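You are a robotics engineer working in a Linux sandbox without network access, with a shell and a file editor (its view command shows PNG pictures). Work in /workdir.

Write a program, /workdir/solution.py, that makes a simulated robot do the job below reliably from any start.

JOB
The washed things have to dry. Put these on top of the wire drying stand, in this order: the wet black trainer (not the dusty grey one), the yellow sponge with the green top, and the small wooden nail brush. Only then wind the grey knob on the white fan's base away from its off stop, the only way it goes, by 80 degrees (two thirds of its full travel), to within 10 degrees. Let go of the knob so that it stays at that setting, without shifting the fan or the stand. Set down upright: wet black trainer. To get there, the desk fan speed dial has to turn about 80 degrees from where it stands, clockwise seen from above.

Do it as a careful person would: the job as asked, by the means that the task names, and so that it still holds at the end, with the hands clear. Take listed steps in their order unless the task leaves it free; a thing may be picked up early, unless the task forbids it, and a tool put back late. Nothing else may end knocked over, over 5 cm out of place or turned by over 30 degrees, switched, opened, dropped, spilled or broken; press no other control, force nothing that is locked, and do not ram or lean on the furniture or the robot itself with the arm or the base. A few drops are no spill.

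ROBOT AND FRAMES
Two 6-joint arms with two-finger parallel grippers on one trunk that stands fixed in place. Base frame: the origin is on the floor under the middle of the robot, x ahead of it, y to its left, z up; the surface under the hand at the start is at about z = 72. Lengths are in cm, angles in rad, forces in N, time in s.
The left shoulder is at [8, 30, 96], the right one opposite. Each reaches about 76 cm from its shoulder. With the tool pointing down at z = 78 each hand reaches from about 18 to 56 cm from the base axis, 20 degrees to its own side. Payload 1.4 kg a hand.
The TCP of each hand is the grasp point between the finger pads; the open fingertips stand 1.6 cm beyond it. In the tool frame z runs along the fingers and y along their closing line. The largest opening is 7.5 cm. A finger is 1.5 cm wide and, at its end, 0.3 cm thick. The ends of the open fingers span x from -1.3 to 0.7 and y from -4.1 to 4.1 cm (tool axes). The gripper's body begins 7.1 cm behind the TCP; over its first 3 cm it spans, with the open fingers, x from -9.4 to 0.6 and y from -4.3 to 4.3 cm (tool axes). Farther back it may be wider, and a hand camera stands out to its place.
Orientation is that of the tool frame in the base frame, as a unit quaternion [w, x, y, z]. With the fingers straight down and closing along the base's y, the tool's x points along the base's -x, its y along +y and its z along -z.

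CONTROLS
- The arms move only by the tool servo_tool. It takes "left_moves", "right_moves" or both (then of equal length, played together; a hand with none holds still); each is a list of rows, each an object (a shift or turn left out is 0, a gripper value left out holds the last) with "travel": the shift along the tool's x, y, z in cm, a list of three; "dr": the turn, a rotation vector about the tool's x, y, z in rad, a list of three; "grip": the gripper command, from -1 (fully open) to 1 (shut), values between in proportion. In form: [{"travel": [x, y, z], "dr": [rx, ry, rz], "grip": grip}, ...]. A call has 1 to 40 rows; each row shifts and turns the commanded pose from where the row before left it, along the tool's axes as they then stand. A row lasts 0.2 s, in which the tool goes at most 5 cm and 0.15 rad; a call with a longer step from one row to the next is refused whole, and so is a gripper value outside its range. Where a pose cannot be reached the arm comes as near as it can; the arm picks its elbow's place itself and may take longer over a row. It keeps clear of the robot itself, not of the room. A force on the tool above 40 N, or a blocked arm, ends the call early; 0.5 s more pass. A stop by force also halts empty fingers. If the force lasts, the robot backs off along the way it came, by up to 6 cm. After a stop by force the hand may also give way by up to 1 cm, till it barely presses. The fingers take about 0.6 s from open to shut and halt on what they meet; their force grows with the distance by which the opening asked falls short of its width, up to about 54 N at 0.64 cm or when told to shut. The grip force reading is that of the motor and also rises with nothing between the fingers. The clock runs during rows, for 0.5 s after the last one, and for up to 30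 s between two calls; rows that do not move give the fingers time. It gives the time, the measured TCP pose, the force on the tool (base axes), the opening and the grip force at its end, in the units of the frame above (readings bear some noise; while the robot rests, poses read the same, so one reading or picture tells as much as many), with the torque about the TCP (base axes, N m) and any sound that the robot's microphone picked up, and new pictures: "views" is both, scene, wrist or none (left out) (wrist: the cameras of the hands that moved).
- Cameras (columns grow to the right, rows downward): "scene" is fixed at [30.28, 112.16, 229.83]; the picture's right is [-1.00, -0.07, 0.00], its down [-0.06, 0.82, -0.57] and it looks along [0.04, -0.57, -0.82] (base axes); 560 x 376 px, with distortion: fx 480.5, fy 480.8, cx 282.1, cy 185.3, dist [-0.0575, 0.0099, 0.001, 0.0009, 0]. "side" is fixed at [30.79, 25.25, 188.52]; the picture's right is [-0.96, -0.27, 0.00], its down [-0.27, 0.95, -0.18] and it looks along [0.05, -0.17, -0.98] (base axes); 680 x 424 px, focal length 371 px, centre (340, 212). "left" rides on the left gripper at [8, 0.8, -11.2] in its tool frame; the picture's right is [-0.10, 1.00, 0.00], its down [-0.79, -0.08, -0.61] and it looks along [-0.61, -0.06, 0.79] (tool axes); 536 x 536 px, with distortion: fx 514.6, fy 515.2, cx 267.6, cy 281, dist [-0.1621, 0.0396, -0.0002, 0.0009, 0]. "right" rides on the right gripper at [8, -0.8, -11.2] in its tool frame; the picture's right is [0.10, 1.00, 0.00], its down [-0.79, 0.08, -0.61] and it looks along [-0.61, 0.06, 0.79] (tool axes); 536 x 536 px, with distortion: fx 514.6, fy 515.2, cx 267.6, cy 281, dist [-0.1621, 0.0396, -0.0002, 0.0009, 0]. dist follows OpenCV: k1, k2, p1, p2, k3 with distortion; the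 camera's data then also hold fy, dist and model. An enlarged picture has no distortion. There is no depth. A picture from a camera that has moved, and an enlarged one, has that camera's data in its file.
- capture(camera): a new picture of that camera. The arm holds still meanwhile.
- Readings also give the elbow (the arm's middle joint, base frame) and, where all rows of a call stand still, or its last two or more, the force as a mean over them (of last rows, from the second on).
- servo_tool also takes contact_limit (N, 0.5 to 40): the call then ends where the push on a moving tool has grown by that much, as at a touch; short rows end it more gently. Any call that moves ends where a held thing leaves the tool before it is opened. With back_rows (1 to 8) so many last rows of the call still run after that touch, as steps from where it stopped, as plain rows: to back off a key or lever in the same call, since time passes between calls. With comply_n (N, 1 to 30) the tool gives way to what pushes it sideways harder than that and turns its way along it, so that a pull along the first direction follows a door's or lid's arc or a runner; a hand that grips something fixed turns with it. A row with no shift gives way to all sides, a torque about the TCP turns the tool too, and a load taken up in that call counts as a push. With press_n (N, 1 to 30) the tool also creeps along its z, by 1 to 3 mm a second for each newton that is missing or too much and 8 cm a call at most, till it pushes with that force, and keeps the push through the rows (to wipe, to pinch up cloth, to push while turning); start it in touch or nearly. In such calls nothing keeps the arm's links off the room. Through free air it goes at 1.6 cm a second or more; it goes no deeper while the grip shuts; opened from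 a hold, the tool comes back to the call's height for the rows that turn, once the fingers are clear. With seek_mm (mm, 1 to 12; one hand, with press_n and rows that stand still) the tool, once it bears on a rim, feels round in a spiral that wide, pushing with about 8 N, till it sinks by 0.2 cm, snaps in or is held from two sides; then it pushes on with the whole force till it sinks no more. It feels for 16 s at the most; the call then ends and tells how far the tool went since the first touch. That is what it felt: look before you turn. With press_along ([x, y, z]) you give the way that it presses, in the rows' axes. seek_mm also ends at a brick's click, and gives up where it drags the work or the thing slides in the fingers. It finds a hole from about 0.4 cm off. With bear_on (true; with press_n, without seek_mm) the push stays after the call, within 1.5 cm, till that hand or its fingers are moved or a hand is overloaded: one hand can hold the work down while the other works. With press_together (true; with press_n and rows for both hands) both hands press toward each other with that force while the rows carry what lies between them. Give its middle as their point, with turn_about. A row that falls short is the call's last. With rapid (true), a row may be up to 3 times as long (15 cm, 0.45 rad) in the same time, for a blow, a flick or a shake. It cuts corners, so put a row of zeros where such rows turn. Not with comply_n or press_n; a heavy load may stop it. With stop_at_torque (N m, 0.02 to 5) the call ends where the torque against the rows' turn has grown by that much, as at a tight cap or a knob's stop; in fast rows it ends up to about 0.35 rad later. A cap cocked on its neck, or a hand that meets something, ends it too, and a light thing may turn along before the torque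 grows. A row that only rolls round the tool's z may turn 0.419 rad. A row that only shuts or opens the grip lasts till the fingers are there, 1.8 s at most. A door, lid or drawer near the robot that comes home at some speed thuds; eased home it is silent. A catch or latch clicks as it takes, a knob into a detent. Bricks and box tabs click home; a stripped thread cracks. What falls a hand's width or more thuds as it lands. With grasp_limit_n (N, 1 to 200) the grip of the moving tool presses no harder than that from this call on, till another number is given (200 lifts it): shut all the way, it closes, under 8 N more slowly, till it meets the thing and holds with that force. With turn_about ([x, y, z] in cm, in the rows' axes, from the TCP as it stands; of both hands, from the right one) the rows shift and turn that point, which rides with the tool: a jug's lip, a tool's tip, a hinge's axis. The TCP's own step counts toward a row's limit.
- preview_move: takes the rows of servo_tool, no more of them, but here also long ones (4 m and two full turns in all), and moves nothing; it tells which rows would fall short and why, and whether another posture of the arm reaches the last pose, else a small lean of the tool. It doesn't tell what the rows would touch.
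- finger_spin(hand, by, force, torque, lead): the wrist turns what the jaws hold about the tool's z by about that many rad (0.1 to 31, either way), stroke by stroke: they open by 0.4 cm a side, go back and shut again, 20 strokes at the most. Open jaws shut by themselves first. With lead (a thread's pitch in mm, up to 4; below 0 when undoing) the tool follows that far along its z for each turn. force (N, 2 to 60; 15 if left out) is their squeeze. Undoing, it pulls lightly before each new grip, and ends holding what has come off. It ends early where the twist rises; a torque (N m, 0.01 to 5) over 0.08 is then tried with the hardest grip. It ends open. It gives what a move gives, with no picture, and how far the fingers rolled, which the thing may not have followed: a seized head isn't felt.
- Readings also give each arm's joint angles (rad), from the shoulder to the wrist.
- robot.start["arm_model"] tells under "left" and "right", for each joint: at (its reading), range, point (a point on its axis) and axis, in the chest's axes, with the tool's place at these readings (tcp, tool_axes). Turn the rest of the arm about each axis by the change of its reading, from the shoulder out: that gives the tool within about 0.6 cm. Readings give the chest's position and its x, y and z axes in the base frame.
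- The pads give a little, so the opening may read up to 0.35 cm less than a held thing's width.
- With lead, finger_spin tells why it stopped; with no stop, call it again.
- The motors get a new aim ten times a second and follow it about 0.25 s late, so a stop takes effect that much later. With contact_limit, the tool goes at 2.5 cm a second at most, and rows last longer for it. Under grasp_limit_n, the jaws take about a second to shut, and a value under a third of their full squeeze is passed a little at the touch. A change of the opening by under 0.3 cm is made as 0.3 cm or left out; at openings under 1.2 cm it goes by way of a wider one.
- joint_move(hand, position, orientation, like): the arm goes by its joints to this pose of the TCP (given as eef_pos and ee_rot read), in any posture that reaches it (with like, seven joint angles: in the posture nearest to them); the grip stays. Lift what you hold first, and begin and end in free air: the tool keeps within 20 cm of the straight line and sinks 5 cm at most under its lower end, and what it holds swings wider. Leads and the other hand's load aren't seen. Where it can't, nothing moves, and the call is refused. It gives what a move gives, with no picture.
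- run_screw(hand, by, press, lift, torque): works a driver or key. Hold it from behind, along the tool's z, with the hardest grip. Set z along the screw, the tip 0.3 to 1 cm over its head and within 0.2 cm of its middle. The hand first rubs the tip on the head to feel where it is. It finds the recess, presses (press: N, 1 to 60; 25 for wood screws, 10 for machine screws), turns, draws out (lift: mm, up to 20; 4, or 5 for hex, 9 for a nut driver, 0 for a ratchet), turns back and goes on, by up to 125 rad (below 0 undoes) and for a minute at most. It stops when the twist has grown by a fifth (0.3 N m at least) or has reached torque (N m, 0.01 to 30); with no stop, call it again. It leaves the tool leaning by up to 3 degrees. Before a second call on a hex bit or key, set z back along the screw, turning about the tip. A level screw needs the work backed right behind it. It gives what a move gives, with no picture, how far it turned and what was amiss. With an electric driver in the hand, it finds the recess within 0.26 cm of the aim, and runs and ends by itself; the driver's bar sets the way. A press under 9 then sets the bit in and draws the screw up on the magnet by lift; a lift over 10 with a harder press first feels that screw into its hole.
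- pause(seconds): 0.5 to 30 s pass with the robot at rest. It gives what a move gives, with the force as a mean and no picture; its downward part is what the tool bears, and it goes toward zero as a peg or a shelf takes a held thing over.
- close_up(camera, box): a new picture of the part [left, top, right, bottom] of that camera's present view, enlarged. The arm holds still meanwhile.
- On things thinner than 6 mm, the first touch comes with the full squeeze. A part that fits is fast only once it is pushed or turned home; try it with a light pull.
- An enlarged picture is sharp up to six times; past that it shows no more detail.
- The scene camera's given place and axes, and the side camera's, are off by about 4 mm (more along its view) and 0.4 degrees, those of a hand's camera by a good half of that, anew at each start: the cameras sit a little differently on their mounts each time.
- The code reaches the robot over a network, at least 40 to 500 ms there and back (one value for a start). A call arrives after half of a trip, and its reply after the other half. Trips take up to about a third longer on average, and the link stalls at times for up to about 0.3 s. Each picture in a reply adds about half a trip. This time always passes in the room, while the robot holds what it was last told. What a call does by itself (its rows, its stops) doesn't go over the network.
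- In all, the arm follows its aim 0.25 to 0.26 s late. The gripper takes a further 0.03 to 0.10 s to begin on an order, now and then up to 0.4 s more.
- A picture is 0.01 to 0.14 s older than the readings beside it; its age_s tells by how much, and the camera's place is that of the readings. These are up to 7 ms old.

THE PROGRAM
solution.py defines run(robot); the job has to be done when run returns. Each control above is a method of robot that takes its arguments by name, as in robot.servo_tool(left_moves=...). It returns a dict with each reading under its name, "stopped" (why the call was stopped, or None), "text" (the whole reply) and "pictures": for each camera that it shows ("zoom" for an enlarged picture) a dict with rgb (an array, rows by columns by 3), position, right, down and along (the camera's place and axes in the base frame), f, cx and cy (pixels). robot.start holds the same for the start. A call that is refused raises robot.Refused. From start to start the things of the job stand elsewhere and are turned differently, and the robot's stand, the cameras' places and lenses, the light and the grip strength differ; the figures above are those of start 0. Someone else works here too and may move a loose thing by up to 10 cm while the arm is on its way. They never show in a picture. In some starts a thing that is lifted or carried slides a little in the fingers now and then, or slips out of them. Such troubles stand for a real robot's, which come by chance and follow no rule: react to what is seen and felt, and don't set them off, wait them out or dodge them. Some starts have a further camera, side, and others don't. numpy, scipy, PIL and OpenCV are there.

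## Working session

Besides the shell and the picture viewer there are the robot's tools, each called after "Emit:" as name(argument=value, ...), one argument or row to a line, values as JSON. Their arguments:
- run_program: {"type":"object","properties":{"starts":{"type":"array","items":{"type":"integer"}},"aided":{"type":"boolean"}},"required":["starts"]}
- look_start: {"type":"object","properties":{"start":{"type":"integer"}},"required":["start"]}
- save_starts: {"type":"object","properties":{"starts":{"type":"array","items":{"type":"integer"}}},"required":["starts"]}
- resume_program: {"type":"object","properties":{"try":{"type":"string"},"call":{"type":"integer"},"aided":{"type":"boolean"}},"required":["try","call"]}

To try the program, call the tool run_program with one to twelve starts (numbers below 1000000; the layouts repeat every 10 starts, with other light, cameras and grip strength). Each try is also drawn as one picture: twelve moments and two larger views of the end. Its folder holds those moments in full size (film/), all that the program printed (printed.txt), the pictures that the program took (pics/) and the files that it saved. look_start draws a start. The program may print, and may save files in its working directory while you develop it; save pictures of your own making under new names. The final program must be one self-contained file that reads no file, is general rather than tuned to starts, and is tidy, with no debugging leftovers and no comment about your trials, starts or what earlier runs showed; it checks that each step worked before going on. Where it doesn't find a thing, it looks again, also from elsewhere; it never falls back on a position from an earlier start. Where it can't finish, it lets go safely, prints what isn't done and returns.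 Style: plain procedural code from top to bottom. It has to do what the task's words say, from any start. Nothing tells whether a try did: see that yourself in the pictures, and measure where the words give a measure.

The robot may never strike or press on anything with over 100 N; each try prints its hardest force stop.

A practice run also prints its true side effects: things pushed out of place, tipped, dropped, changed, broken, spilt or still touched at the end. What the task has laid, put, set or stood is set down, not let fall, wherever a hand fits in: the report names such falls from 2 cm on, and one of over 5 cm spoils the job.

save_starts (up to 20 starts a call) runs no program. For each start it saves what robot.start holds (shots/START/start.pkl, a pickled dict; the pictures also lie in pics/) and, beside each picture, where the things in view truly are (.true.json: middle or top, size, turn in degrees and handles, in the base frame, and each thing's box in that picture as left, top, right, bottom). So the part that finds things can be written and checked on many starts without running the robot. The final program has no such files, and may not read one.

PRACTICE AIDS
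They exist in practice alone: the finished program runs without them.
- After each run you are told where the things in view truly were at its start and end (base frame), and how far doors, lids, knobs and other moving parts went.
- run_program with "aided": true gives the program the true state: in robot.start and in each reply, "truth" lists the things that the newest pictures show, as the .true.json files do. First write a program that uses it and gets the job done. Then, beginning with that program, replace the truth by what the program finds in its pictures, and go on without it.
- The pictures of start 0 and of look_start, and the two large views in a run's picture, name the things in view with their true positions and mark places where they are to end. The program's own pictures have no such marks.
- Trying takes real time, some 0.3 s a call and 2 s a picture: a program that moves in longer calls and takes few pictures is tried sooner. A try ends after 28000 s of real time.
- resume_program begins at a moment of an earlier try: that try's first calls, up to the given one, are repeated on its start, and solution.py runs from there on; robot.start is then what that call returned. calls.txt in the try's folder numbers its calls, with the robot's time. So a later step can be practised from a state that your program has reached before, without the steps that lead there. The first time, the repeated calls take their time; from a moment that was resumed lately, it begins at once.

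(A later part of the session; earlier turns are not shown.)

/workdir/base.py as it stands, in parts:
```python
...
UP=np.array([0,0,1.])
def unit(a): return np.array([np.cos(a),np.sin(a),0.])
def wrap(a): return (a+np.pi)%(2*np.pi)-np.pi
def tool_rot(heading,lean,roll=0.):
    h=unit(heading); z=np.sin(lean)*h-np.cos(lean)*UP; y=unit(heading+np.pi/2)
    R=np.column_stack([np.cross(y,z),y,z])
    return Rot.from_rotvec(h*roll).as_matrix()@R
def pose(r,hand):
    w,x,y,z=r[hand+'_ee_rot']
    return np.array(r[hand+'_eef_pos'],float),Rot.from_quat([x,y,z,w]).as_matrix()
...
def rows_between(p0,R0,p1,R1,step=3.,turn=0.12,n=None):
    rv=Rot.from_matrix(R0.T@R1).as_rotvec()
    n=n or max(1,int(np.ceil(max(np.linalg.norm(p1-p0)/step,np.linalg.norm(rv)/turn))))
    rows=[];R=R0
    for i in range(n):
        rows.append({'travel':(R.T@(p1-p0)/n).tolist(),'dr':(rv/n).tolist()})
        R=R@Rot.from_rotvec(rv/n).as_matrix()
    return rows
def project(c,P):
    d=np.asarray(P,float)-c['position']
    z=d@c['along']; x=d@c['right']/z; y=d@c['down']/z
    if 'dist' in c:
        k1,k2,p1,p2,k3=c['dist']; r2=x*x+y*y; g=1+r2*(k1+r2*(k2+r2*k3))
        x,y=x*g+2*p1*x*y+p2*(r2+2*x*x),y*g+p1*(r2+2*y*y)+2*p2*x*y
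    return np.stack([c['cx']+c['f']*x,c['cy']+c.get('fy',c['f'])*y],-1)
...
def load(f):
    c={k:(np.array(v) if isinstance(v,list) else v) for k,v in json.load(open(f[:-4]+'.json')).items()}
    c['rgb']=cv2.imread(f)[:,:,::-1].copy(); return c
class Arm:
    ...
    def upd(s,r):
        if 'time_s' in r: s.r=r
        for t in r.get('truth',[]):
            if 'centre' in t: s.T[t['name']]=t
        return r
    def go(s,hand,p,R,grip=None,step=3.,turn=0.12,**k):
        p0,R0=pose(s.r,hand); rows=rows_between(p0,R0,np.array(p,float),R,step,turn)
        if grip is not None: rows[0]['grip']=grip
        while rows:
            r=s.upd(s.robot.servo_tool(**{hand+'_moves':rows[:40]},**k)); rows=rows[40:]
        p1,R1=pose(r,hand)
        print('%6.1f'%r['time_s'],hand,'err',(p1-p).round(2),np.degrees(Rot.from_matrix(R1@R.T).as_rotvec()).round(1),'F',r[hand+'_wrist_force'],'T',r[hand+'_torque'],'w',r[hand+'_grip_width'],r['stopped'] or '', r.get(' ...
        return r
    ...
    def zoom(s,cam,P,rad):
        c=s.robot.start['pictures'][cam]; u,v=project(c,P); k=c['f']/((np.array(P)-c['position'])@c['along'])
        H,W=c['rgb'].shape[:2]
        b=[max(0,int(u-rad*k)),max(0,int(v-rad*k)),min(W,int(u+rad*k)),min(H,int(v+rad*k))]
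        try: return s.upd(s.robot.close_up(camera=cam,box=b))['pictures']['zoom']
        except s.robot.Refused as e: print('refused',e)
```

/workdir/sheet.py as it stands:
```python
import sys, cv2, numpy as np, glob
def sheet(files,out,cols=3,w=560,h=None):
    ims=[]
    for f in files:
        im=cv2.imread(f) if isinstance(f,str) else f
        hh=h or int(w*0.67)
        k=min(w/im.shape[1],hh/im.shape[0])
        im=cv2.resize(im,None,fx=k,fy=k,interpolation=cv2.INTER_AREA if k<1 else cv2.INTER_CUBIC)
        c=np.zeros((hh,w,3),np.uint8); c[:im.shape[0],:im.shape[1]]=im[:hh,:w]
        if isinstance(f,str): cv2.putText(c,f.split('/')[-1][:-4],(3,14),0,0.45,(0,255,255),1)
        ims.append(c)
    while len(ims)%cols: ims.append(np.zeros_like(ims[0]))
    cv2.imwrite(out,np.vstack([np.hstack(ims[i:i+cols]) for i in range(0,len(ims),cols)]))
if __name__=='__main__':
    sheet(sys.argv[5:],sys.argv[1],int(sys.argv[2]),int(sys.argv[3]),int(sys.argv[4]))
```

View /workdir/v/a.png

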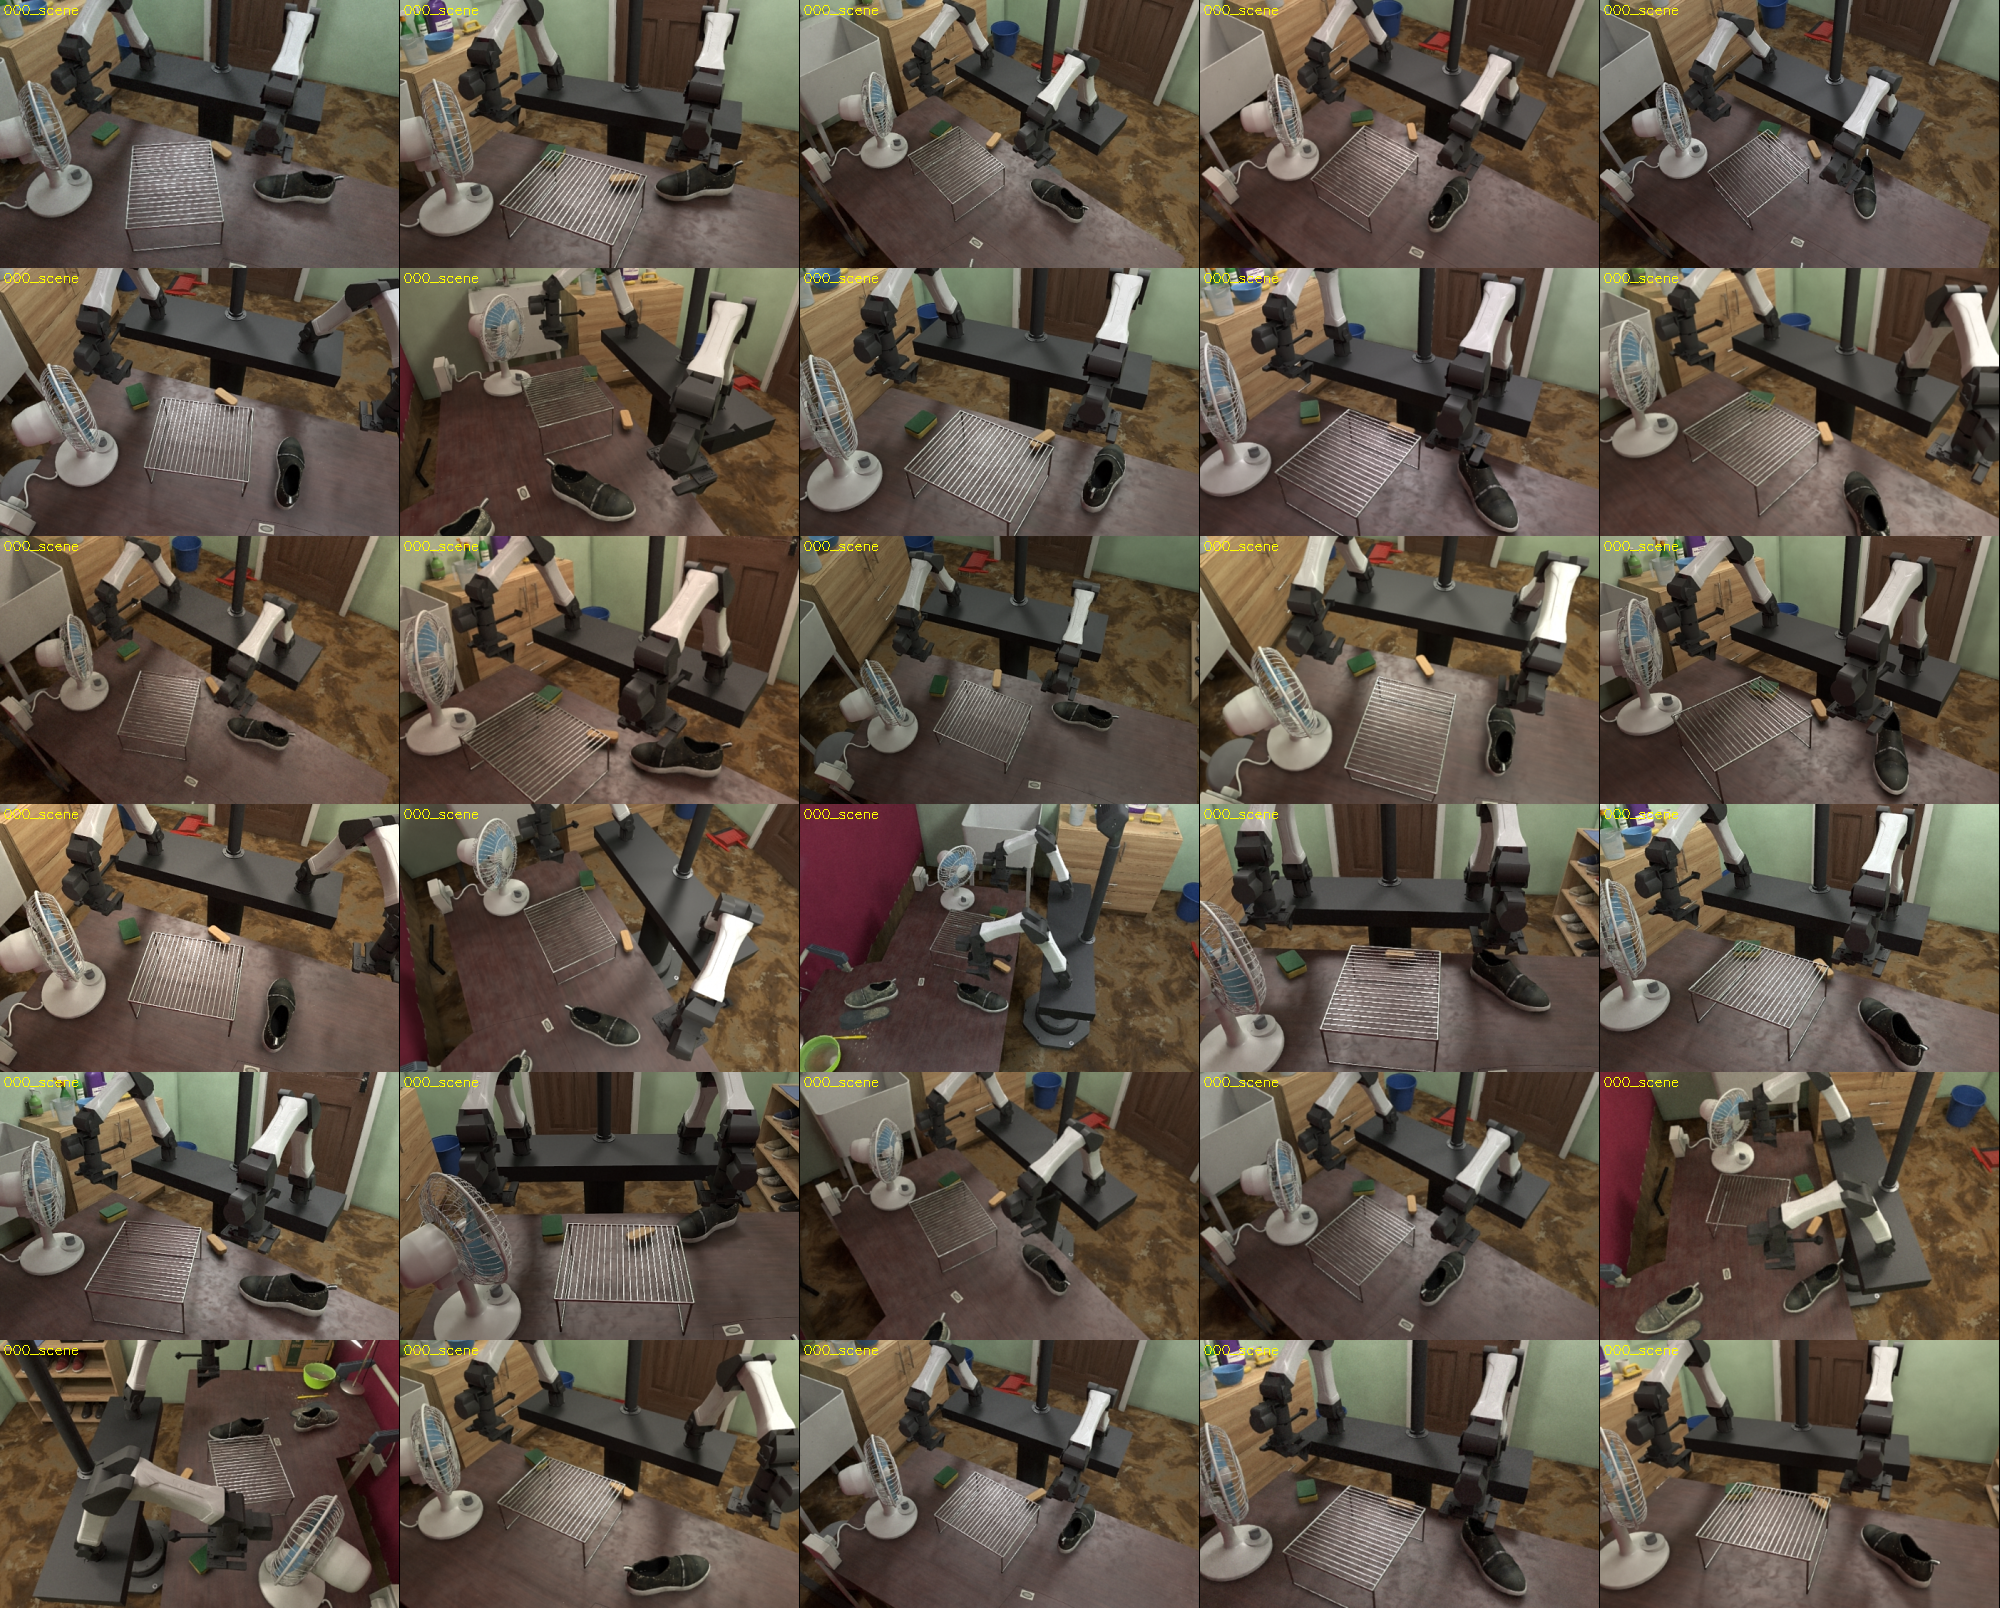

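```bash
cd /workdir; cat > exp.py <<'E'
def run(robot):
    A=Arm(robot); D=[]
    def keep(tag,c):
        if c is not None: D.append(dict(tag=tag,pic=c,T=dict(A.T),r={k:v for k,v in A.r.items() if k not in('pictures','truth')}))
    def both(pl,Rl,pr,Rr,**k):
        a=rows_between(*pose(A.r,'left'),np.array(pl,float),Rl); b=rows_between(*pose(A.r,'right'),np.array(pr,float),Rr); n=max(len(a),len(b))
        r=A.upd(robot.servo_tool(left_moves=rows_between(*pose(A.r,'left'),np.array(pl,float),Rl,n=n),right_moves=rows_between(*pose(A.r,'right'),np.array(pr,float),Rr,n=n),**k))
        print(r['left_eef_pos'],r['right_eef_pos'],r['stopped']); return r
    d=np.radians
    both(pose(A.r,'left')[0]+6*UP,tool_rot(0,0),pose(A.r,'right')[0]+[-3,0,6],tool_rot(0,0))
    r=both([21,33,100],tool_rot(d(10),d(15)),[21,-33,100],tool_rot(d(-10),d(15)),views='both')
    for k,c in r['pictures'].items(): keep('park_'+k,c)
    for cam in ('scene','side'):
        for n,rad in (('wet trainer',15),('wire drying stand',21),('desk fan speed dial',12),('sponge',7),('nail brush',7)):
            if cam=='side' and n in('sponge','nail brush'): continue
            keep(cam+'_'+n,A.zoom(cam,A.T[n]['centre'],rad))
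    def hd(hand,c,yaw):
        rad=np.arctan2(c[1]-(30 if hand=='left' else -30),c[0]-6)
        return yaw if abs(wrap(yaw-rad))<np.pi/2 else yaw+np.pi
    t=A.T['wet trainer']; c=np.array(t['centre']); h=hd('left',c,d(t['yaw']))
    p=c-9*unit(h); p[2]=97
    if np.hypot(p[0]-6,p[1]-30)<20: p[0]=26
    keep('w_trainer_hi',A.go('left',p,tool_rot(h,d(5)),views='wrist')['pictures']['left'])
    t=A.T['wet trainer']; c=np.array(t['centre']); h=hd('left',c,d(t['yaw']))
    p=c-4.5*unit(d(t['yaw']))-4*unit(h); p[2]=90
    keep('w_trainer_lo',A.go('left',p,tool_rot(h,d(20)),views='wrist')['pictures']['left'])
    t=A.T['nail brush']; c=np.array(t['centre']); h=hd('left',c,d(t['yaw']))
    p=c-2*unit(h); p[2]=91
    keep('w_brush_hi',A.go('left',p,tool_rot(h,d(0)),views='wrist')['pictures']['left'])
    c=np.array(A.T['wire drying stand']['centre']); p=c-14*unit(d(-30)); p[2]=99
    keep('w_stand',A.go('left',p,tool_rot(d(-30),d(8)),views='wrist')['pictures']['left'])
    t=A.T['sponge']; c=np.array(t['centre']); q=np.array(t['corners'])[:,:2]; e=max([q[1]-q[0],q[2]-q[1]],key=np.linalg.norm); h=hd('right',c,np.arctan2(e[1],e[0]))
    p=c-2*unit(h); p[2]=90
    keep('w_sponge_hi',A.go('right',p,tool_rot(h,d(5)),views='wrist')['pictures']['right'])
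    K=np.array(A.T['desk fan speed dial']['centre'])
    A.go('right',K-22*unit(d(-20))+16*UP,tool_rot(d(-20),d(10)))
    r=A.go('right',K-13*unit(d(-25))+8*UP,tool_rot(d(-25),d(20)),views='wrist'); keep('w_knob',r['pictures']['right'])
    u,v=project(r['pictures']['right'],K)
    keep('w_knob_zoom',A.upd(robot.close_up(camera='right',box=[int(u-110),int(v-110),int(u+110),int(v+110)]))['pictures']['zoom'])
    pickle.dump(D,open('data.pkl','wb'))
E
cat base.py exp.py > solution.py
```

```text
(no output)
```

Emit:
run_program(
  starts=[0,1,2,8,16,19,24,35],
  aided=true,
)

```text
start 0: the program ran to its end; ended at 24 s after 18 calls; force stops 0; side effects: none; picture: runs/007_start0/film.png
truly, at the start (base frame, cm): wet trainer middle [39.6, 39.9, 77.5], turned -78.0 degrees; wire drying stand top [57.4, 5.8, 84.8], turned -154.0 degrees; sponge middle [38.1, -32.7, 73.6]; nail brush middle [31.5, 12.0, 73.7], turned 63.0 degrees; desk fan speed dial middle [61.3, -28.2, 76.7], turned to 0.0 degrees (shut 0.0, open 120.0); desk fan vanes middle [63.5, -30.0, 98.5], turned to -0.6 degrees (shut 0.0, open 180.0); desk fan middle [66.7, -32.6, 91.9], turned -129.0 degrees; wire drying stand middle [57.4, 5.8, 78.4], turned -154.0 degrees
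truly, at the end (base frame, cm): wet trainer middle [39.6, 39.9, 77.5], turned -78.0 degrees; wire drying stand top [57.4, 5.8, 84.8], turned -154.0 degrees; sponge middle [38.1, -32.7, 73.6]; nail brush middle [31.5, 12.0, 73.7], turned 63.0 degrees; desk fan speed dial middle [61.3, -28.2, 76.7], turned to 0.0 degrees (shut 0.0, open 120.0); desk fan middle [66.7, -32.6, 91.9], turned -129.0 degrees; desk fan vanes middle [63.5, -30.0, 98.5], turned to -0.6 degrees (shut 0.0, open 180.0); wire drying stand middle [57.4, 5.8, 78.4], turned -154.0 degrees; desk fan cord middle [81.3, -42.8, 73.2]; desk fan plug middle [89.3, -41.0, 79.5], turned -90.0 degrees
truly, parts that move: desk fan speed dial turns from 0 (shut) to 120 (open) degrees: 0 at the start, 0 to 0 on the way, 0 at the end; desk fan vanes turns from 0 (shut) to 180 (open) degrees: -0.6 at the start, -0.6 to -0.6 on the way, -0.6 at the end
[39.43, 30.05, 93.95] [36.65, -30.25, 94.01] None
[21.68, 33.0, 100.29] [21.39, -33.23, 100.49] None
   8.9 left err [-0.95 -0.05 -0.16] [-0.2  0.4 -0.3] F [-6.3, -1.3, -3.0] T [0.02, -0.01, -0.06] w 7.5  
  10.5 left err [ 0.55 -0.29  0.59] [-0.4 -0.6  0.1] F [1.5, -0.4, 2.1] T [-0.06, 0.04, 0.05] w 7.5  
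  12.1 left err [ 6.33 22.19 -1.11] [   2.6   22.  -117.7] F [2.8, 1.0, -0.2] T [-0.02, 0.04, -0.1] w 7.5  
  17.4 left err [0.11 0.31 0.45] [-0.2 -0.7  1.2] F [7.2, -3.0, 3.8] T [0.0, 0.03, 0.08] w 7.5  
  19.7 right err [-0.67 -0.   -0.22] [0.5 0.4 0. ] F [-4.2, -0.2, -1.0] T [0.08, 0.08, 0.04] w 7.5  
  21.5 right err [0.17 0.22 0.09] [ 0.1 -0.3  0.3] F [-5.7, -1.9, -2.4] T [0.05, -0.03, 0.07] w 7.5  
  23.1 right err [-0.29  0.21  0.08] [0.1 0.4 0.3] F [-8.0, -1.0, -0.9] T [-0.02, 0.06, -0.02] w 7.5

start 1: the program ran to its end; ended at 20 s after 18 calls; force stops 0; side effects: none; picture: runs/007_start1/film.png
truly, at the start (base frame, cm): wet trainer middle [33.0, 32.4, 77.5], turned -66.0 degrees; wire drying stand top [58.2, 3.7, 84.8], turned -93.0 degrees; sponge middle [34.2, -17.0, 73.6]; nail brush middle [38.3, 10.6, 73.7], turned 118.0 degrees; desk fan speed dial middle [61.3, -28.2, 76.7], turned to 0.0 degrees (shut 0.0, open 120.0); desk fan vanes middle [63.5, -30.0, 98.5], turned to -0.6 degrees (shut 0.0, open 180.0); desk fan middle [66.7, -32.6, 91.9], turned -129.0 degrees; wire drying stand middle [58.2, 3.7, 78.4], turned -93.0 degrees
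truly, at the end (base frame, cm): wet trainer middle [33.0, 32.4, 77.5], turned -66.0 degrees; wire drying stand top [58.2, 3.7, 84.8], turned -93.0 degrees; sponge middle [34.2, -17.0, 73.6]; nail brush middle [38.3, 10.6, 73.7], turned 118.0 degrees; desk fan speed dial middle [61.3, -28.2, 76.7], turned to 0.0 degrees (shut 0.0, open 120.0); desk fan middle [66.7, -32.6, 91.9], turned -129.0 degrees; wire drying stand middle [58.2, 3.7, 78.4], turned -93.0 degrees; desk fan vanes middle [63.5, -30.0, 98.5], turned to -0.6 degrees (shut 0.0, open 180.0); desk fan cord middle [81.3, -42.8, 73.2]; desk fan plug middle [89.3, -41.0, 79.5], turned -90.0 degrees
truly, parts that move: desk fan speed dial turns from 0 (shut) to 120 (open) degrees: 0 at the start, 0 to 0 on the way, 0 at the end; desk fan vanes turns from 0 (shut) to 180 (open) degrees: -0.6 at the start, -0.6 to -0.6 on the way, -0.6 at the end
[39.84, 29.8, 94.23] [36.52, -30.27, 93.85] None
[21.05, 32.98, 100.37] [21.38, -33.22, 100.43] None
   8.0 left err [-0.08 -0.17 -0.37] [-0.7 -0.1  0.3] F [-1.5, -1.5, -2.3] T [-0.01, -0.04, 0.03] w 7.51  
   9.3 left err [-0.02  0.17  0.46] [0.8 0.  0.1] F [0.3, -1.6, 1.7] T [0.04, 0.11, 0.04] w 7.51  
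  12.0 left err [-0.06  0.23 -0.05] [-0.9  0.  -0.1] F [-5.8, 3.1, -0.6] T [-0.06, 0.01, 0.0] w 7.51  
  13.7 left err [ 0.75 -1.03 -1.12] [-1.3 -3.7 -3.6] F [-12.4, 6.5, -8.9] T [-0.32, -0.6, -0.06] w 7.51  
  16.0 right err [-0.67 -0.   -0.05] [-0.2  0.4  0.3] F [-2.7, -3.0, 0.5] T [-0.06, 0.07, 0.07] w 7.51  
  17.6 right err [ 0.14  0.27 -0.05] [ 0.7 -0.4  0.3] F [-2.3, 0.0, -1.7] T [0.06, 0.02, 0.05] w 7.51  
  19.3 right err [-0.1   0.15  0.2 ] [-0.2  0.6  0.1] F [-8.4, -0.8, 0.1] T [-0.02, 0.11, 0.04] w 7.51

start 2: the program ran to its end; ended at 25 s after 18 calls; force stops 0; side effects: none; picture: runs/007_start2/film.png
truly, at the start (base frame, cm): wet trainer middle [42.0, 41.7, 77.5], turned -95.0 degrees; wire drying stand top [60.4, 4.9, 84.8], turned -96.0 degrees; sponge middle [46.3, -22.0, 73.6]; nail brush middle [35.2, 1.8, 73.7], turned 12.0 degrees; desk fan speed dial middle [66.3, -28.2, 76.7], turned to 0.0 degrees (shut 0.0, open 120.0); desk fan vanes middle [68.5, -30.0, 98.5], turned to -0.6 degrees (shut 0.0, open 180.0); desk fan middle [71.7, -32.6, 91.9], turned -129.0 degrees; wire drying stand middle [60.4, 4.9, 78.4], turned -96.0 degrees
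truly, at the end (base frame, cm): wet trainer middle [42.0, 41.7, 77.5], turned -95.0 degrees; wire drying stand top [60.4, 4.9, 84.8], turned -96.0 degrees; sponge middle [46.3, -22.0, 73.6]; nail brush middle [35.2, 1.8, 73.7], turned 12.0 degrees; desk fan speed dial middle [66.3, -28.2, 76.7], turned to 0.0 degrees (shut 0.0, open 120.0); desk fan middle [71.7, -32.6, 91.9], turned -129.0 degrees; desk fan vanes middle [68.5, -30.0, 98.5], turned to -0.6 degrees (shut 0.0, open 180.0); wire drying stand middle [60.4, 4.9, 78.4], turned -96.0 degrees; desk fan cord middle [86.3, -42.8, 73.2]; desk fan plug middle [94.3, -41.0, 79.5], turned -90.0 degrees
truly, parts that move: desk fan speed dial turns from 0 (shut) to 120 (open) degrees: 0 at the start, 0 to 0 on the way, 0 at the end; desk fan vanes turns from 0 (shut) to 180 (open) degrees: -0.6 at the start, -0.6 to -0.6 on the way, -0.6 at the end
[39.25, 30.33, 94.39] [36.5, -30.33, 93.96] None
[21.58, 33.24, 100.61] [21.28, -33.0, 100.47] None
  10.1 left err [-0.69 -0.08 -0.55] [-0.1  0.7  0. ] F [-8.5, -0.2, -3.6] T [0.08, -0.03, -0.08] w 7.5  
  11.7 left err [ 0.34 -0.39  0.55] [-0.7 -0.6 -0.1] F [4.8, 0.6, 2.3] T [-0.13, 0.01, -0.01] w 7.5  
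  15.4 left err [-0.08  0.53 -0.46] [ 0.6 -0.1  0.6] F [-6.9, 4.9, -1.5] T [0.0, -0.02, 0.0] w 7.5  
  17.6 left err [-3.2  -2.54 -1.66] [-0.2  1.3  9.2] F [-3.0, 0.9, 0.1] T [0.02, 0.0, 0.01] w 7.5  
  20.5 right err [-0.18 -0.09  0.09] [-0.1  0.1 -0.5] F [-8.7, -1.4, -0.7] T [-0.04, -0.04, -0.03] w 7.5  
  22.4 right err [-0.19  0.24 -0.92] [0.5 1.3 0.8] F [-3.3, -1.4, -2.4] T [0.02, -0.02, 0.07] w 7.5  
  24.0 right err [-0.02  0.14  1.22] [ 0.  -0.9  0.4] F [-11.1, -2.1, -0.4] T [0.02, -0.01, 0.04] w 7.5

start 8: the program ran to its end; ended at 22 s after 18 calls; force stops 0; side effects: none; picture: runs/007_start8/film.png
truly, at the start (base frame, cm): wet trainer middle [36.9, 36.9, 77.5], turned 47.0 degrees; wire drying stand top [49.9, 3.6, 84.8], turned 176.0 degrees; sponge middle [30.0, -29.0, 73.6]; nail brush middle [24.9, 5.3, 73.7], turned 91.0 degrees; desk fan speed dial middle [56.3, -28.2, 76.7], turned to 0.0 degrees (shut 0.0, open 120.0); wire drying stand middle [49.9, 3.6, 78.4], turned 176.0 degrees; desk fan vanes middle [58.5, -30.0, 98.5], turned to -0.6 degrees (shut 0.0, open 180.0); desk fan middle [61.7, -32.6, 91.9], turned -129.0 degrees
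truly, at the end (base frame, cm): wet trainer middle [36.9, 36.9, 77.5], turned 47.0 degrees; wire drying stand top [49.9, 3.6, 84.8], turned 176.0 degrees; sponge middle [30.0, -29.0, 73.6]; nail brush middle [24.9, 5.3, 73.7], turned 91.0 degrees; desk fan speed dial middle [56.3, -28.2, 76.7], turned to 0.0 degrees (shut 0.0, open 120.0); desk fan middle [61.7, -32.6, 91.9], turned -129.0 degrees; desk fan vanes middle [58.5, -30.0, 98.5], turned to -0.6 degrees (shut 0.0, open 180.0); wire drying stand middle [49.9, 3.6, 78.4], turned 176.0 degrees; desk fan cord middle [76.3, -42.8, 73.2]; desk fan plug middle [84.3, -41.0, 79.5], turned -90.0 degrees
truly, parts that move: desk fan speed dial turns from 0 (shut) to 120 (open) degrees: 0 at the start, 0 to 0 on the way, 0 at the end; desk fan vanes turns from 0 (shut) to 180 (open) degrees: -0.6 at the start, -0.6 to -0.6 on the way, -0.6 at the end
[39.06, 29.94, 94.31] [27.07, -30.32, 94.01] None
[21.69, 32.92, 100.34] [21.38, -33.03, 100.28] None
   6.9 left err [-0.94 -0.1  -0.29] [-0.6  1.  -0.6] F [-5.1, 1.1, -2.4] T [0.0, 0.05, -0.01] w 7.5  
   8.2 left err [0.57 0.28 0.15] [-0.  -0.1  0.4] F [5.1, 1.4, 1.2] T [-0.04, 0.09, -0.12] w 7.5  
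  12.9 left err [-0.18  0.01 -0.13] [ 0.1 -0.7  0.5] F [-2.8, 6.0, -2.5] T [-0.07, -0.04, 0.06] w 7.5  
  15.4 left err [-0.13 -0.43 -0.04] [-0.   0.  -0.9] F [-5.6, 3.0, -3.1] T [0.02, -0.04, -0.04] w 7.5  
  17.7 right err [-0.31 -0.07  0.49] [ 0.3 -0.2 -0.5] F [-1.3, -1.1, 1.5] T [-0.02, 0.04, -0.06] w 7.5  
  20.2 right err [-0.05  0.35 -0.47] [0.5 0.3 0.7] F [-3.6, -2.4, -1.0] T [0.04, -0.01, 0.05] w 7.5  
  21.7 right err [-0.56 -0.04  0.19] [-0.2  0.6  0.1] F [-6.3, -0.9, -0.2] T [0.04, 0.02, 0.01] w 7.5

start 16: the program ran to its end; ended at 28 s after 18 calls; force stops 0; side effects: none; picture: runs/007_start16/film.png
truly, at the start (base frame, cm): wet trainer middle [53.0, 39.5, 77.5], turned 133.0 degrees; wire drying stand top [49.1, 2.7, 84.8], turned 91.0 degrees; sponge middle [29.5, -24.0, 73.6]; nail brush middle [29.2, 13.4, 73.7], turned -105.0 degrees; desk fan speed dial middle [61.3, -28.2, 76.7], turned to 0.0 degrees (shut 0.0, open 120.0); desk fan vanes middle [63.5, -30.0, 98.5], turned to -0.6 degrees (shut 0.0, open 180.0); desk fan middle [66.7, -32.6, 91.9], turned -129.0 degrees; wire drying stand middle [49.1, 2.7, 78.4], turned 91.0 degrees
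truly, at the end (base frame, cm): wet trainer middle [53.0, 39.5, 77.5], turned 133.0 degrees; wire drying stand top [49.1, 2.7, 84.8], turned 91.0 degrees; sponge middle [29.5, -24.0, 73.6]; nail brush middle [29.2, 13.4, 73.7], turned -105.0 degrees; desk fan speed dial middle [61.3, -28.2, 76.7], turned to 0.0 degrees (shut 0.0, open 120.0); desk fan middle [66.7, -32.6, 91.9], turned -129.0 degrees; desk fan vanes middle [63.5, -30.0, 98.5], turned to -0.6 degrees (shut 0.0, open 180.0); wire drying stand middle [49.1, 2.7, 78.4], turned 91.0 degrees; desk fan cord middle [81.3, -42.8, 73.2]; desk fan plug middle [89.3, -41.0, 79.5], turned -90.0 degrees
truly, parts that move: desk fan speed dial turns from 0 (shut) to 120 (open) degrees: 0 at the start, 0 to 0 on the way, 0 at the end; desk fan vanes turns from 0 (shut) to 180 (open) degrees: -0.6 at the start, -0.6 to -0.6 on the way, -0.6 at the end
[32.24, 53.84, 94.28] [36.33, -30.26, 93.85] None
[21.26, 33.2, 100.39] [21.37, -33.11, 100.43] None
   9.9 left err [-0.4  -0.33 -0.04] [-0.1  0.3  0.3] F [-10.9, -4.5, -3.7] T [-0.04, -0.04, 0.03] w 7.5  
  11.6 left err [0.14 0.67 0.32] [ 0.7 -0.3  0.1] F [-1.6, 1.0, 2.4] T [0.04, 0.08, -0.03] w 7.5  
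  14.9 left err [-0.06 -0.39 -0.43] [-0.8  0.4 -0.4] F [3.0, -2.2, -0.2] T [-0.04, 0.03, -0.02] w 7.5  
  18.2 left err [-0.28  0.02  0.27] [-0.3 -0.4 -0.5] F [-5.1, 3.7, -3.8] T [-0.08, 0.0, -0.01] w 7.5  
  21.6 right err [-0.4   0.03  0.06] [-0.   0.3  0.1] F [-0.2, -1.2, 0.8] T [0.0, 0.07, -0.07] w 7.5  
  25.3 right err [-0.22  0.33 -0.06] [ 0.5 -0.1  0.9] F [-6.1, -3.4, -1.6] T [0.06, -0.06, 0.05] w 7.5  
  27.1 right err [-0.25 -0.14  0.15] [-0.1  0.4 -0.1] F [-7.8, -0.8, 0.9] T [0.0, 0.1, -0.02] w 7.5

start 19: the program ran to its end; ended at 30 s after 18 calls; force stops 0; side effects: none; picture: runs/007_start19/film.png
truly, at the start (base frame, cm): wet trainer middle [46.7, 40.6, 77.5], turned -136.0 degrees; wire drying stand top [51.6, 4.8, 84.8], turned 89.0 degrees; sponge middle [28.9, -14.9, 73.6]; nail brush middle [29.2, 14.9, 73.7], turned 52.0 degrees; desk fan speed dial middle [61.3, -28.2, 76.7], turned to 0.0 degrees (shut 0.0, open 120.0); desk fan vanes middle [63.5, -30.0, 98.5], turned to -0.6 degrees (shut 0.0, open 180.0); desk fan middle [66.7, -32.6, 91.9], turned -129.0 degrees; wire drying stand middle [51.6, 4.8, 78.4], turned 89.0 degrees
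truly, at the end (base frame, cm): wet trainer middle [46.7, 40.6, 77.5], turned -136.0 degrees; wire drying stand top [51.6, 4.8, 84.8], turned 89.0 degrees; sponge middle [28.9, -14.9, 73.6]; nail brush middle [29.2, 14.9, 73.7], turned 52.0 degrees; desk fan speed dial middle [61.3, -28.2, 76.7], turned to 0.0 degrees (shut 0.0, open 120.0); desk fan middle [66.7, -32.6, 91.9], turned -129.0 degrees; desk fan vanes middle [63.5, -30.0, 98.5], turned to -0.6 degrees (shut 0.0, open 180.0); wire drying stand middle [51.6, 4.8, 78.4], turned 89.0 degrees; desk fan cord middle [81.3, -42.8, 73.2]; desk fan plug middle [89.3, -41.0, 79.5], turned -90.0 degrees
truly, parts that move: desk fan speed dial turns from 0 (shut) to 120 (open) degrees: 0 at the start, 0 to 0 on the way, 0 at the end; desk fan vanes turns from 0 (shut) to 180 (open) degrees: -0.6 at the start, -0.6 to -0.6 on the way, -0.6 at the end
[30.84, 55.27, 94.25] [36.55, -30.04, 93.93] None
[21.12, 33.29, 100.56] [21.33, -33.04, 100.32] None
   9.8 left err [-0.55  0.01 -0.21] [ 0.1  0.2 -0.2] F [-8.3, -1.1, -3.4] T [-0.02, -0.08, -0.03] w 7.5  
  11.6 left err [ 0.26 -0.24  0.42] [-0.4 -0.4  0.3] F [-2.8, -1.0, 0.9] T [-0.08, 0.02, 0.05] w 7.5  
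  14.9 left err [ 0.18  0.16 -0.78] [ 1.   0.5 -0.4] F [2.3, -0.7, 0.4] T [0.02, -0.04, -0.01] w 7.5  
  18.2 left err [-0.27  0.32  0.31] [-0.4 -0.3  0.7] F [-1.0, 0.7, -0.7] T [-0.05, -0.04, 0.08] w 7.5  
  22.9 right err [-0.5  -0.06  0.07] [ 0.1  0.2 -0.2] F [1.2, 1.6, -0.6] T [-0.07, 0.02, -0.07] w 7.5  
  28.0 right err [0.01 0.44 0.09] [ 0.6 -0.2  1. ] F [-7.3, -2.4, -2.6] T [0.09, -0.03, 0.08] w 7.5  
  29.8 right err [-0.13  0.02  0.14] [0.2 0.5 0.2] F [-10.5, -1.7, -1.0] T [0.02, 0.01, 0.02] w 7.5

start 24: the program ran to its end; ended at 34 s after 18 calls; force stops 0; side effects: none; picture: runs/007_start24/film.png
truly, at the start (base frame, cm): wet trainer middle [32.7, 36.1, 77.5], turned 26.0 degrees; wire drying stand top [53.4, -0.4, 84.8], turned 166.0 degrees; sponge middle [29.0, -14.1, 73.6]; nail brush middle [27.9, 9.2, 73.7], turned -127.0 degrees; desk fan speed dial middle [56.3, -33.2, 76.7], turned to 0.0 degrees (shut 0.0, open 120.0); desk fan vanes middle [58.5, -35.0, 98.5], turned to -0.6 degrees (shut 0.0, open 180.0); desk fan middle [61.7, -37.6, 91.9], turned -129.0 degrees; wire drying stand middle [53.4, -0.4, 78.4], turned 166.0 degrees; desk fan cord middle [76.3, -47.8, 73.2]
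truly, at the end (base frame, cm): wet trainer middle [32.7, 36.1, 77.5], turned 26.0 degrees; wire drying stand top [53.4, -0.4, 84.8], turned 166.0 degrees; sponge middle [29.0, -14.1, 73.6]; nail brush middle [27.9, 9.2, 73.7], turned -127.0 degrees; desk fan speed dial middle [56.3, -33.2, 76.7], turned to 0.0 degrees (shut 0.0, open 120.0); desk fan middle [61.7, -37.6, 91.9], turned -129.0 degrees; desk fan vanes middle [58.5, -35.0, 98.5], turned to -0.6 degrees (shut 0.0, open 180.0); wire drying stand middle [53.4, -0.4, 78.4], turned 166.0 degrees; desk fan cord middle [76.3, -47.8, 73.2]; desk fan plug middle [84.3, -46.0, 79.5], turned -90.0 degrees
truly, parts that move: desk fan speed dial turns from 0 (shut) to 120 (open) degrees: 0 at the start, 0 to 0 on the way, 0 at the end; desk fan vanes turns from 0 (shut) to 180 (open) degrees: -0.6 at the start, -0.6 to -0.6 on the way, -0.6 at the end
[39.71, 30.27, 94.04] [36.71, -29.93, 94.02] None
[21.07, 33.09, 100.51] [21.42, -32.98, 100.62] None
  10.6 left err [-0.66 -0.08 -0.37] [-0.5  1.1 -0.3] F [-2.6, 0.6, -0.8] T [-0.02, 0.03, -0.07] w 7.5  
  12.3 left err [ 0.5  -0.03  0.13] [-0.1 -0.1  0.3] F [4.8, 2.5, 1.5] T [-0.06, 0.1, -0.05] w 7.5  
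  17.9 left err [-0.07  0.23 -0.17] [ 0.3 -0.5  0.7] F [-2.4, 3.6, -1.3] T [-0.06, -0.01, 0.07] w 7.5  
  22.1 left err [-0.07 -0.51  0.3 ] [-0.2 -0.2 -1.5] F [3.2, -3.4, 1.8] T [0.04, 0.02, -0.05] w 7.5  
  26.6 right err [-0.63 -0.14 -0.19] [-0.3  0.3 -0.2] F [-4.3, -3.2, -1.0] T [0.03, -0.04, -0.03] w 7.5  
  31.5 right err [0.21 0.54 0.01] [ 0.6 -0.2  1.3] F [-3.8, -1.1, -1.3] T [0.02, -0.02, 0.05] w 7.5  
  33.5 right err [-0.51 -0.3  -0.2 ] [-0.1  0.8 -0.2] F [-3.1, -0.3, 0.7] T [0.03, 0.08, 0.05] w 7.5

start 35: the program ran to its end; ended at 26 s after 18 calls; force stops 0; side effects: none; picture: runs/007_start35/film.png
truly, at the start (base frame, cm): wet trainer middle [51.5, 33.1, 77.5], turned -178.0 degrees; wire drying stand top [53.1, 4.3, 84.8], turned -80.0 degrees; sponge middle [38.5, -26.2, 73.6]; nail brush middle [29.2, 6.0, 73.7], turned 65.0 degrees; desk fan speed dial middle [61.3, -28.2, 76.7], turned to 0.0 degrees (shut 0.0, open 120.0); desk fan vanes middle [63.5, -30.0, 98.5], turned to -0.6 degrees (shut 0.0, open 180.0); desk fan middle [66.7, -32.6, 91.9], turned -129.0 degrees; wire drying stand middle [53.1, 4.3, 78.4], turned -80.0 degrees
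truly, at the end (base frame, cm): wet trainer middle [51.5, 33.1, 77.5], turned -178.0 degrees; wire drying stand top [53.1, 4.3, 84.8], turned -80.0 degrees; sponge middle [38.5, -26.2, 73.6]; nail brush middle [29.2, 6.0, 73.7], turned 65.0 degrees; desk fan speed dial middle [61.3, -28.2, 76.7], turned to 0.0 degrees (shut 0.0, open 120.0); desk fan middle [66.7, -32.6, 91.9], turned -129.0 degrees; desk fan vanes middle [63.5, -30.0, 98.5], turned to -0.6 degrees (shut 0.0, open 180.0); wire drying stand middle [53.1, 4.3, 78.4], turned -80.0 degrees; desk fan cord middle [81.3, -42.8, 73.2]; desk fan plug middle [89.3, -41.0, 79.5], turned -90.0 degrees
truly, parts that move: desk fan speed dial turns from 0 (shut) to 120 (open) degrees: 0 at the start, 0 to 0 on the way, 0 at the end; desk fan vanes turns from 0 (shut) to 180 (open) degrees: -0.6 at the start, -0.6 to -0.6 on the way, -0.6 at the end
[33.01, 53.0, 94.07] [36.49, -30.01, 93.98] None
[21.26, 33.28, 100.58] [21.26, -33.07, 100.33] None
   9.0 left err [-0.66  0.11 -0.24] [0.3 0.5 0.9] F [-8.0, -0.9, -3.2] T [-0.01, -0.07, 0.07] w 7.49  
  10.8 left err [ 0.19 -0.02  0.35] [ 0.  -0.3 -0.1] F [-7.9, 0.9, 0.2] T [0.04, 0.01, 0.03] w 7.49  
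  15.2 left err [-0.24  0.1  -0.34] [-0.4  0.4 -0. ] F [0.8, 0.4, -0.4] T [-0.04, 0.01, 0.01] w 7.49  
  18.6 left err [-0.1  -0.28  0.19] [-0.3 -0.2 -1.1] F [-0.4, 0.1, 0.8] T [-0.02, 0.01, -0.07] w 7.49  
  21.1 right err [-0.55 -0.02 -0.16] [ 0.1  0.4 -0.7] F [-5.7, -1.4, -1.2] T [-0.06, 0.03, -0.06] w 7.49  
  23.7 right err [0.12 0.26 0.12] [0.5 0.  0.9] F [-6.1, -1.0, -2.7] T [0.07, -0.05, 0.08] w 7.49  
  25.4 right err [-0.24  0.13  0.02] [-0.   0.6  0.5] F [-1.6, 0.4, 0.3] T [0.03, 0.1, -0.02] w 7.49
```

```bash
cd /workdir
python3 - <<'E'
from base import *
from sheet import sheet
import glob
D=[pickle.load(open(f,'rb')) for f in sorted(glob.glob('runs/007_*/data.pkl'))]
ims=[]
for tag in ('scene_wet trainer','side_wet trainer','w_trainer_hi','w_trainer_lo'):
    for d in D[:6]:
        ims+=[e['pic']['rgb'][:,:,::-1] for e in d if e['tag']==tag]
sheet(ims,'v/a.png',6,330,290)
E
```

```text
(no output)
```

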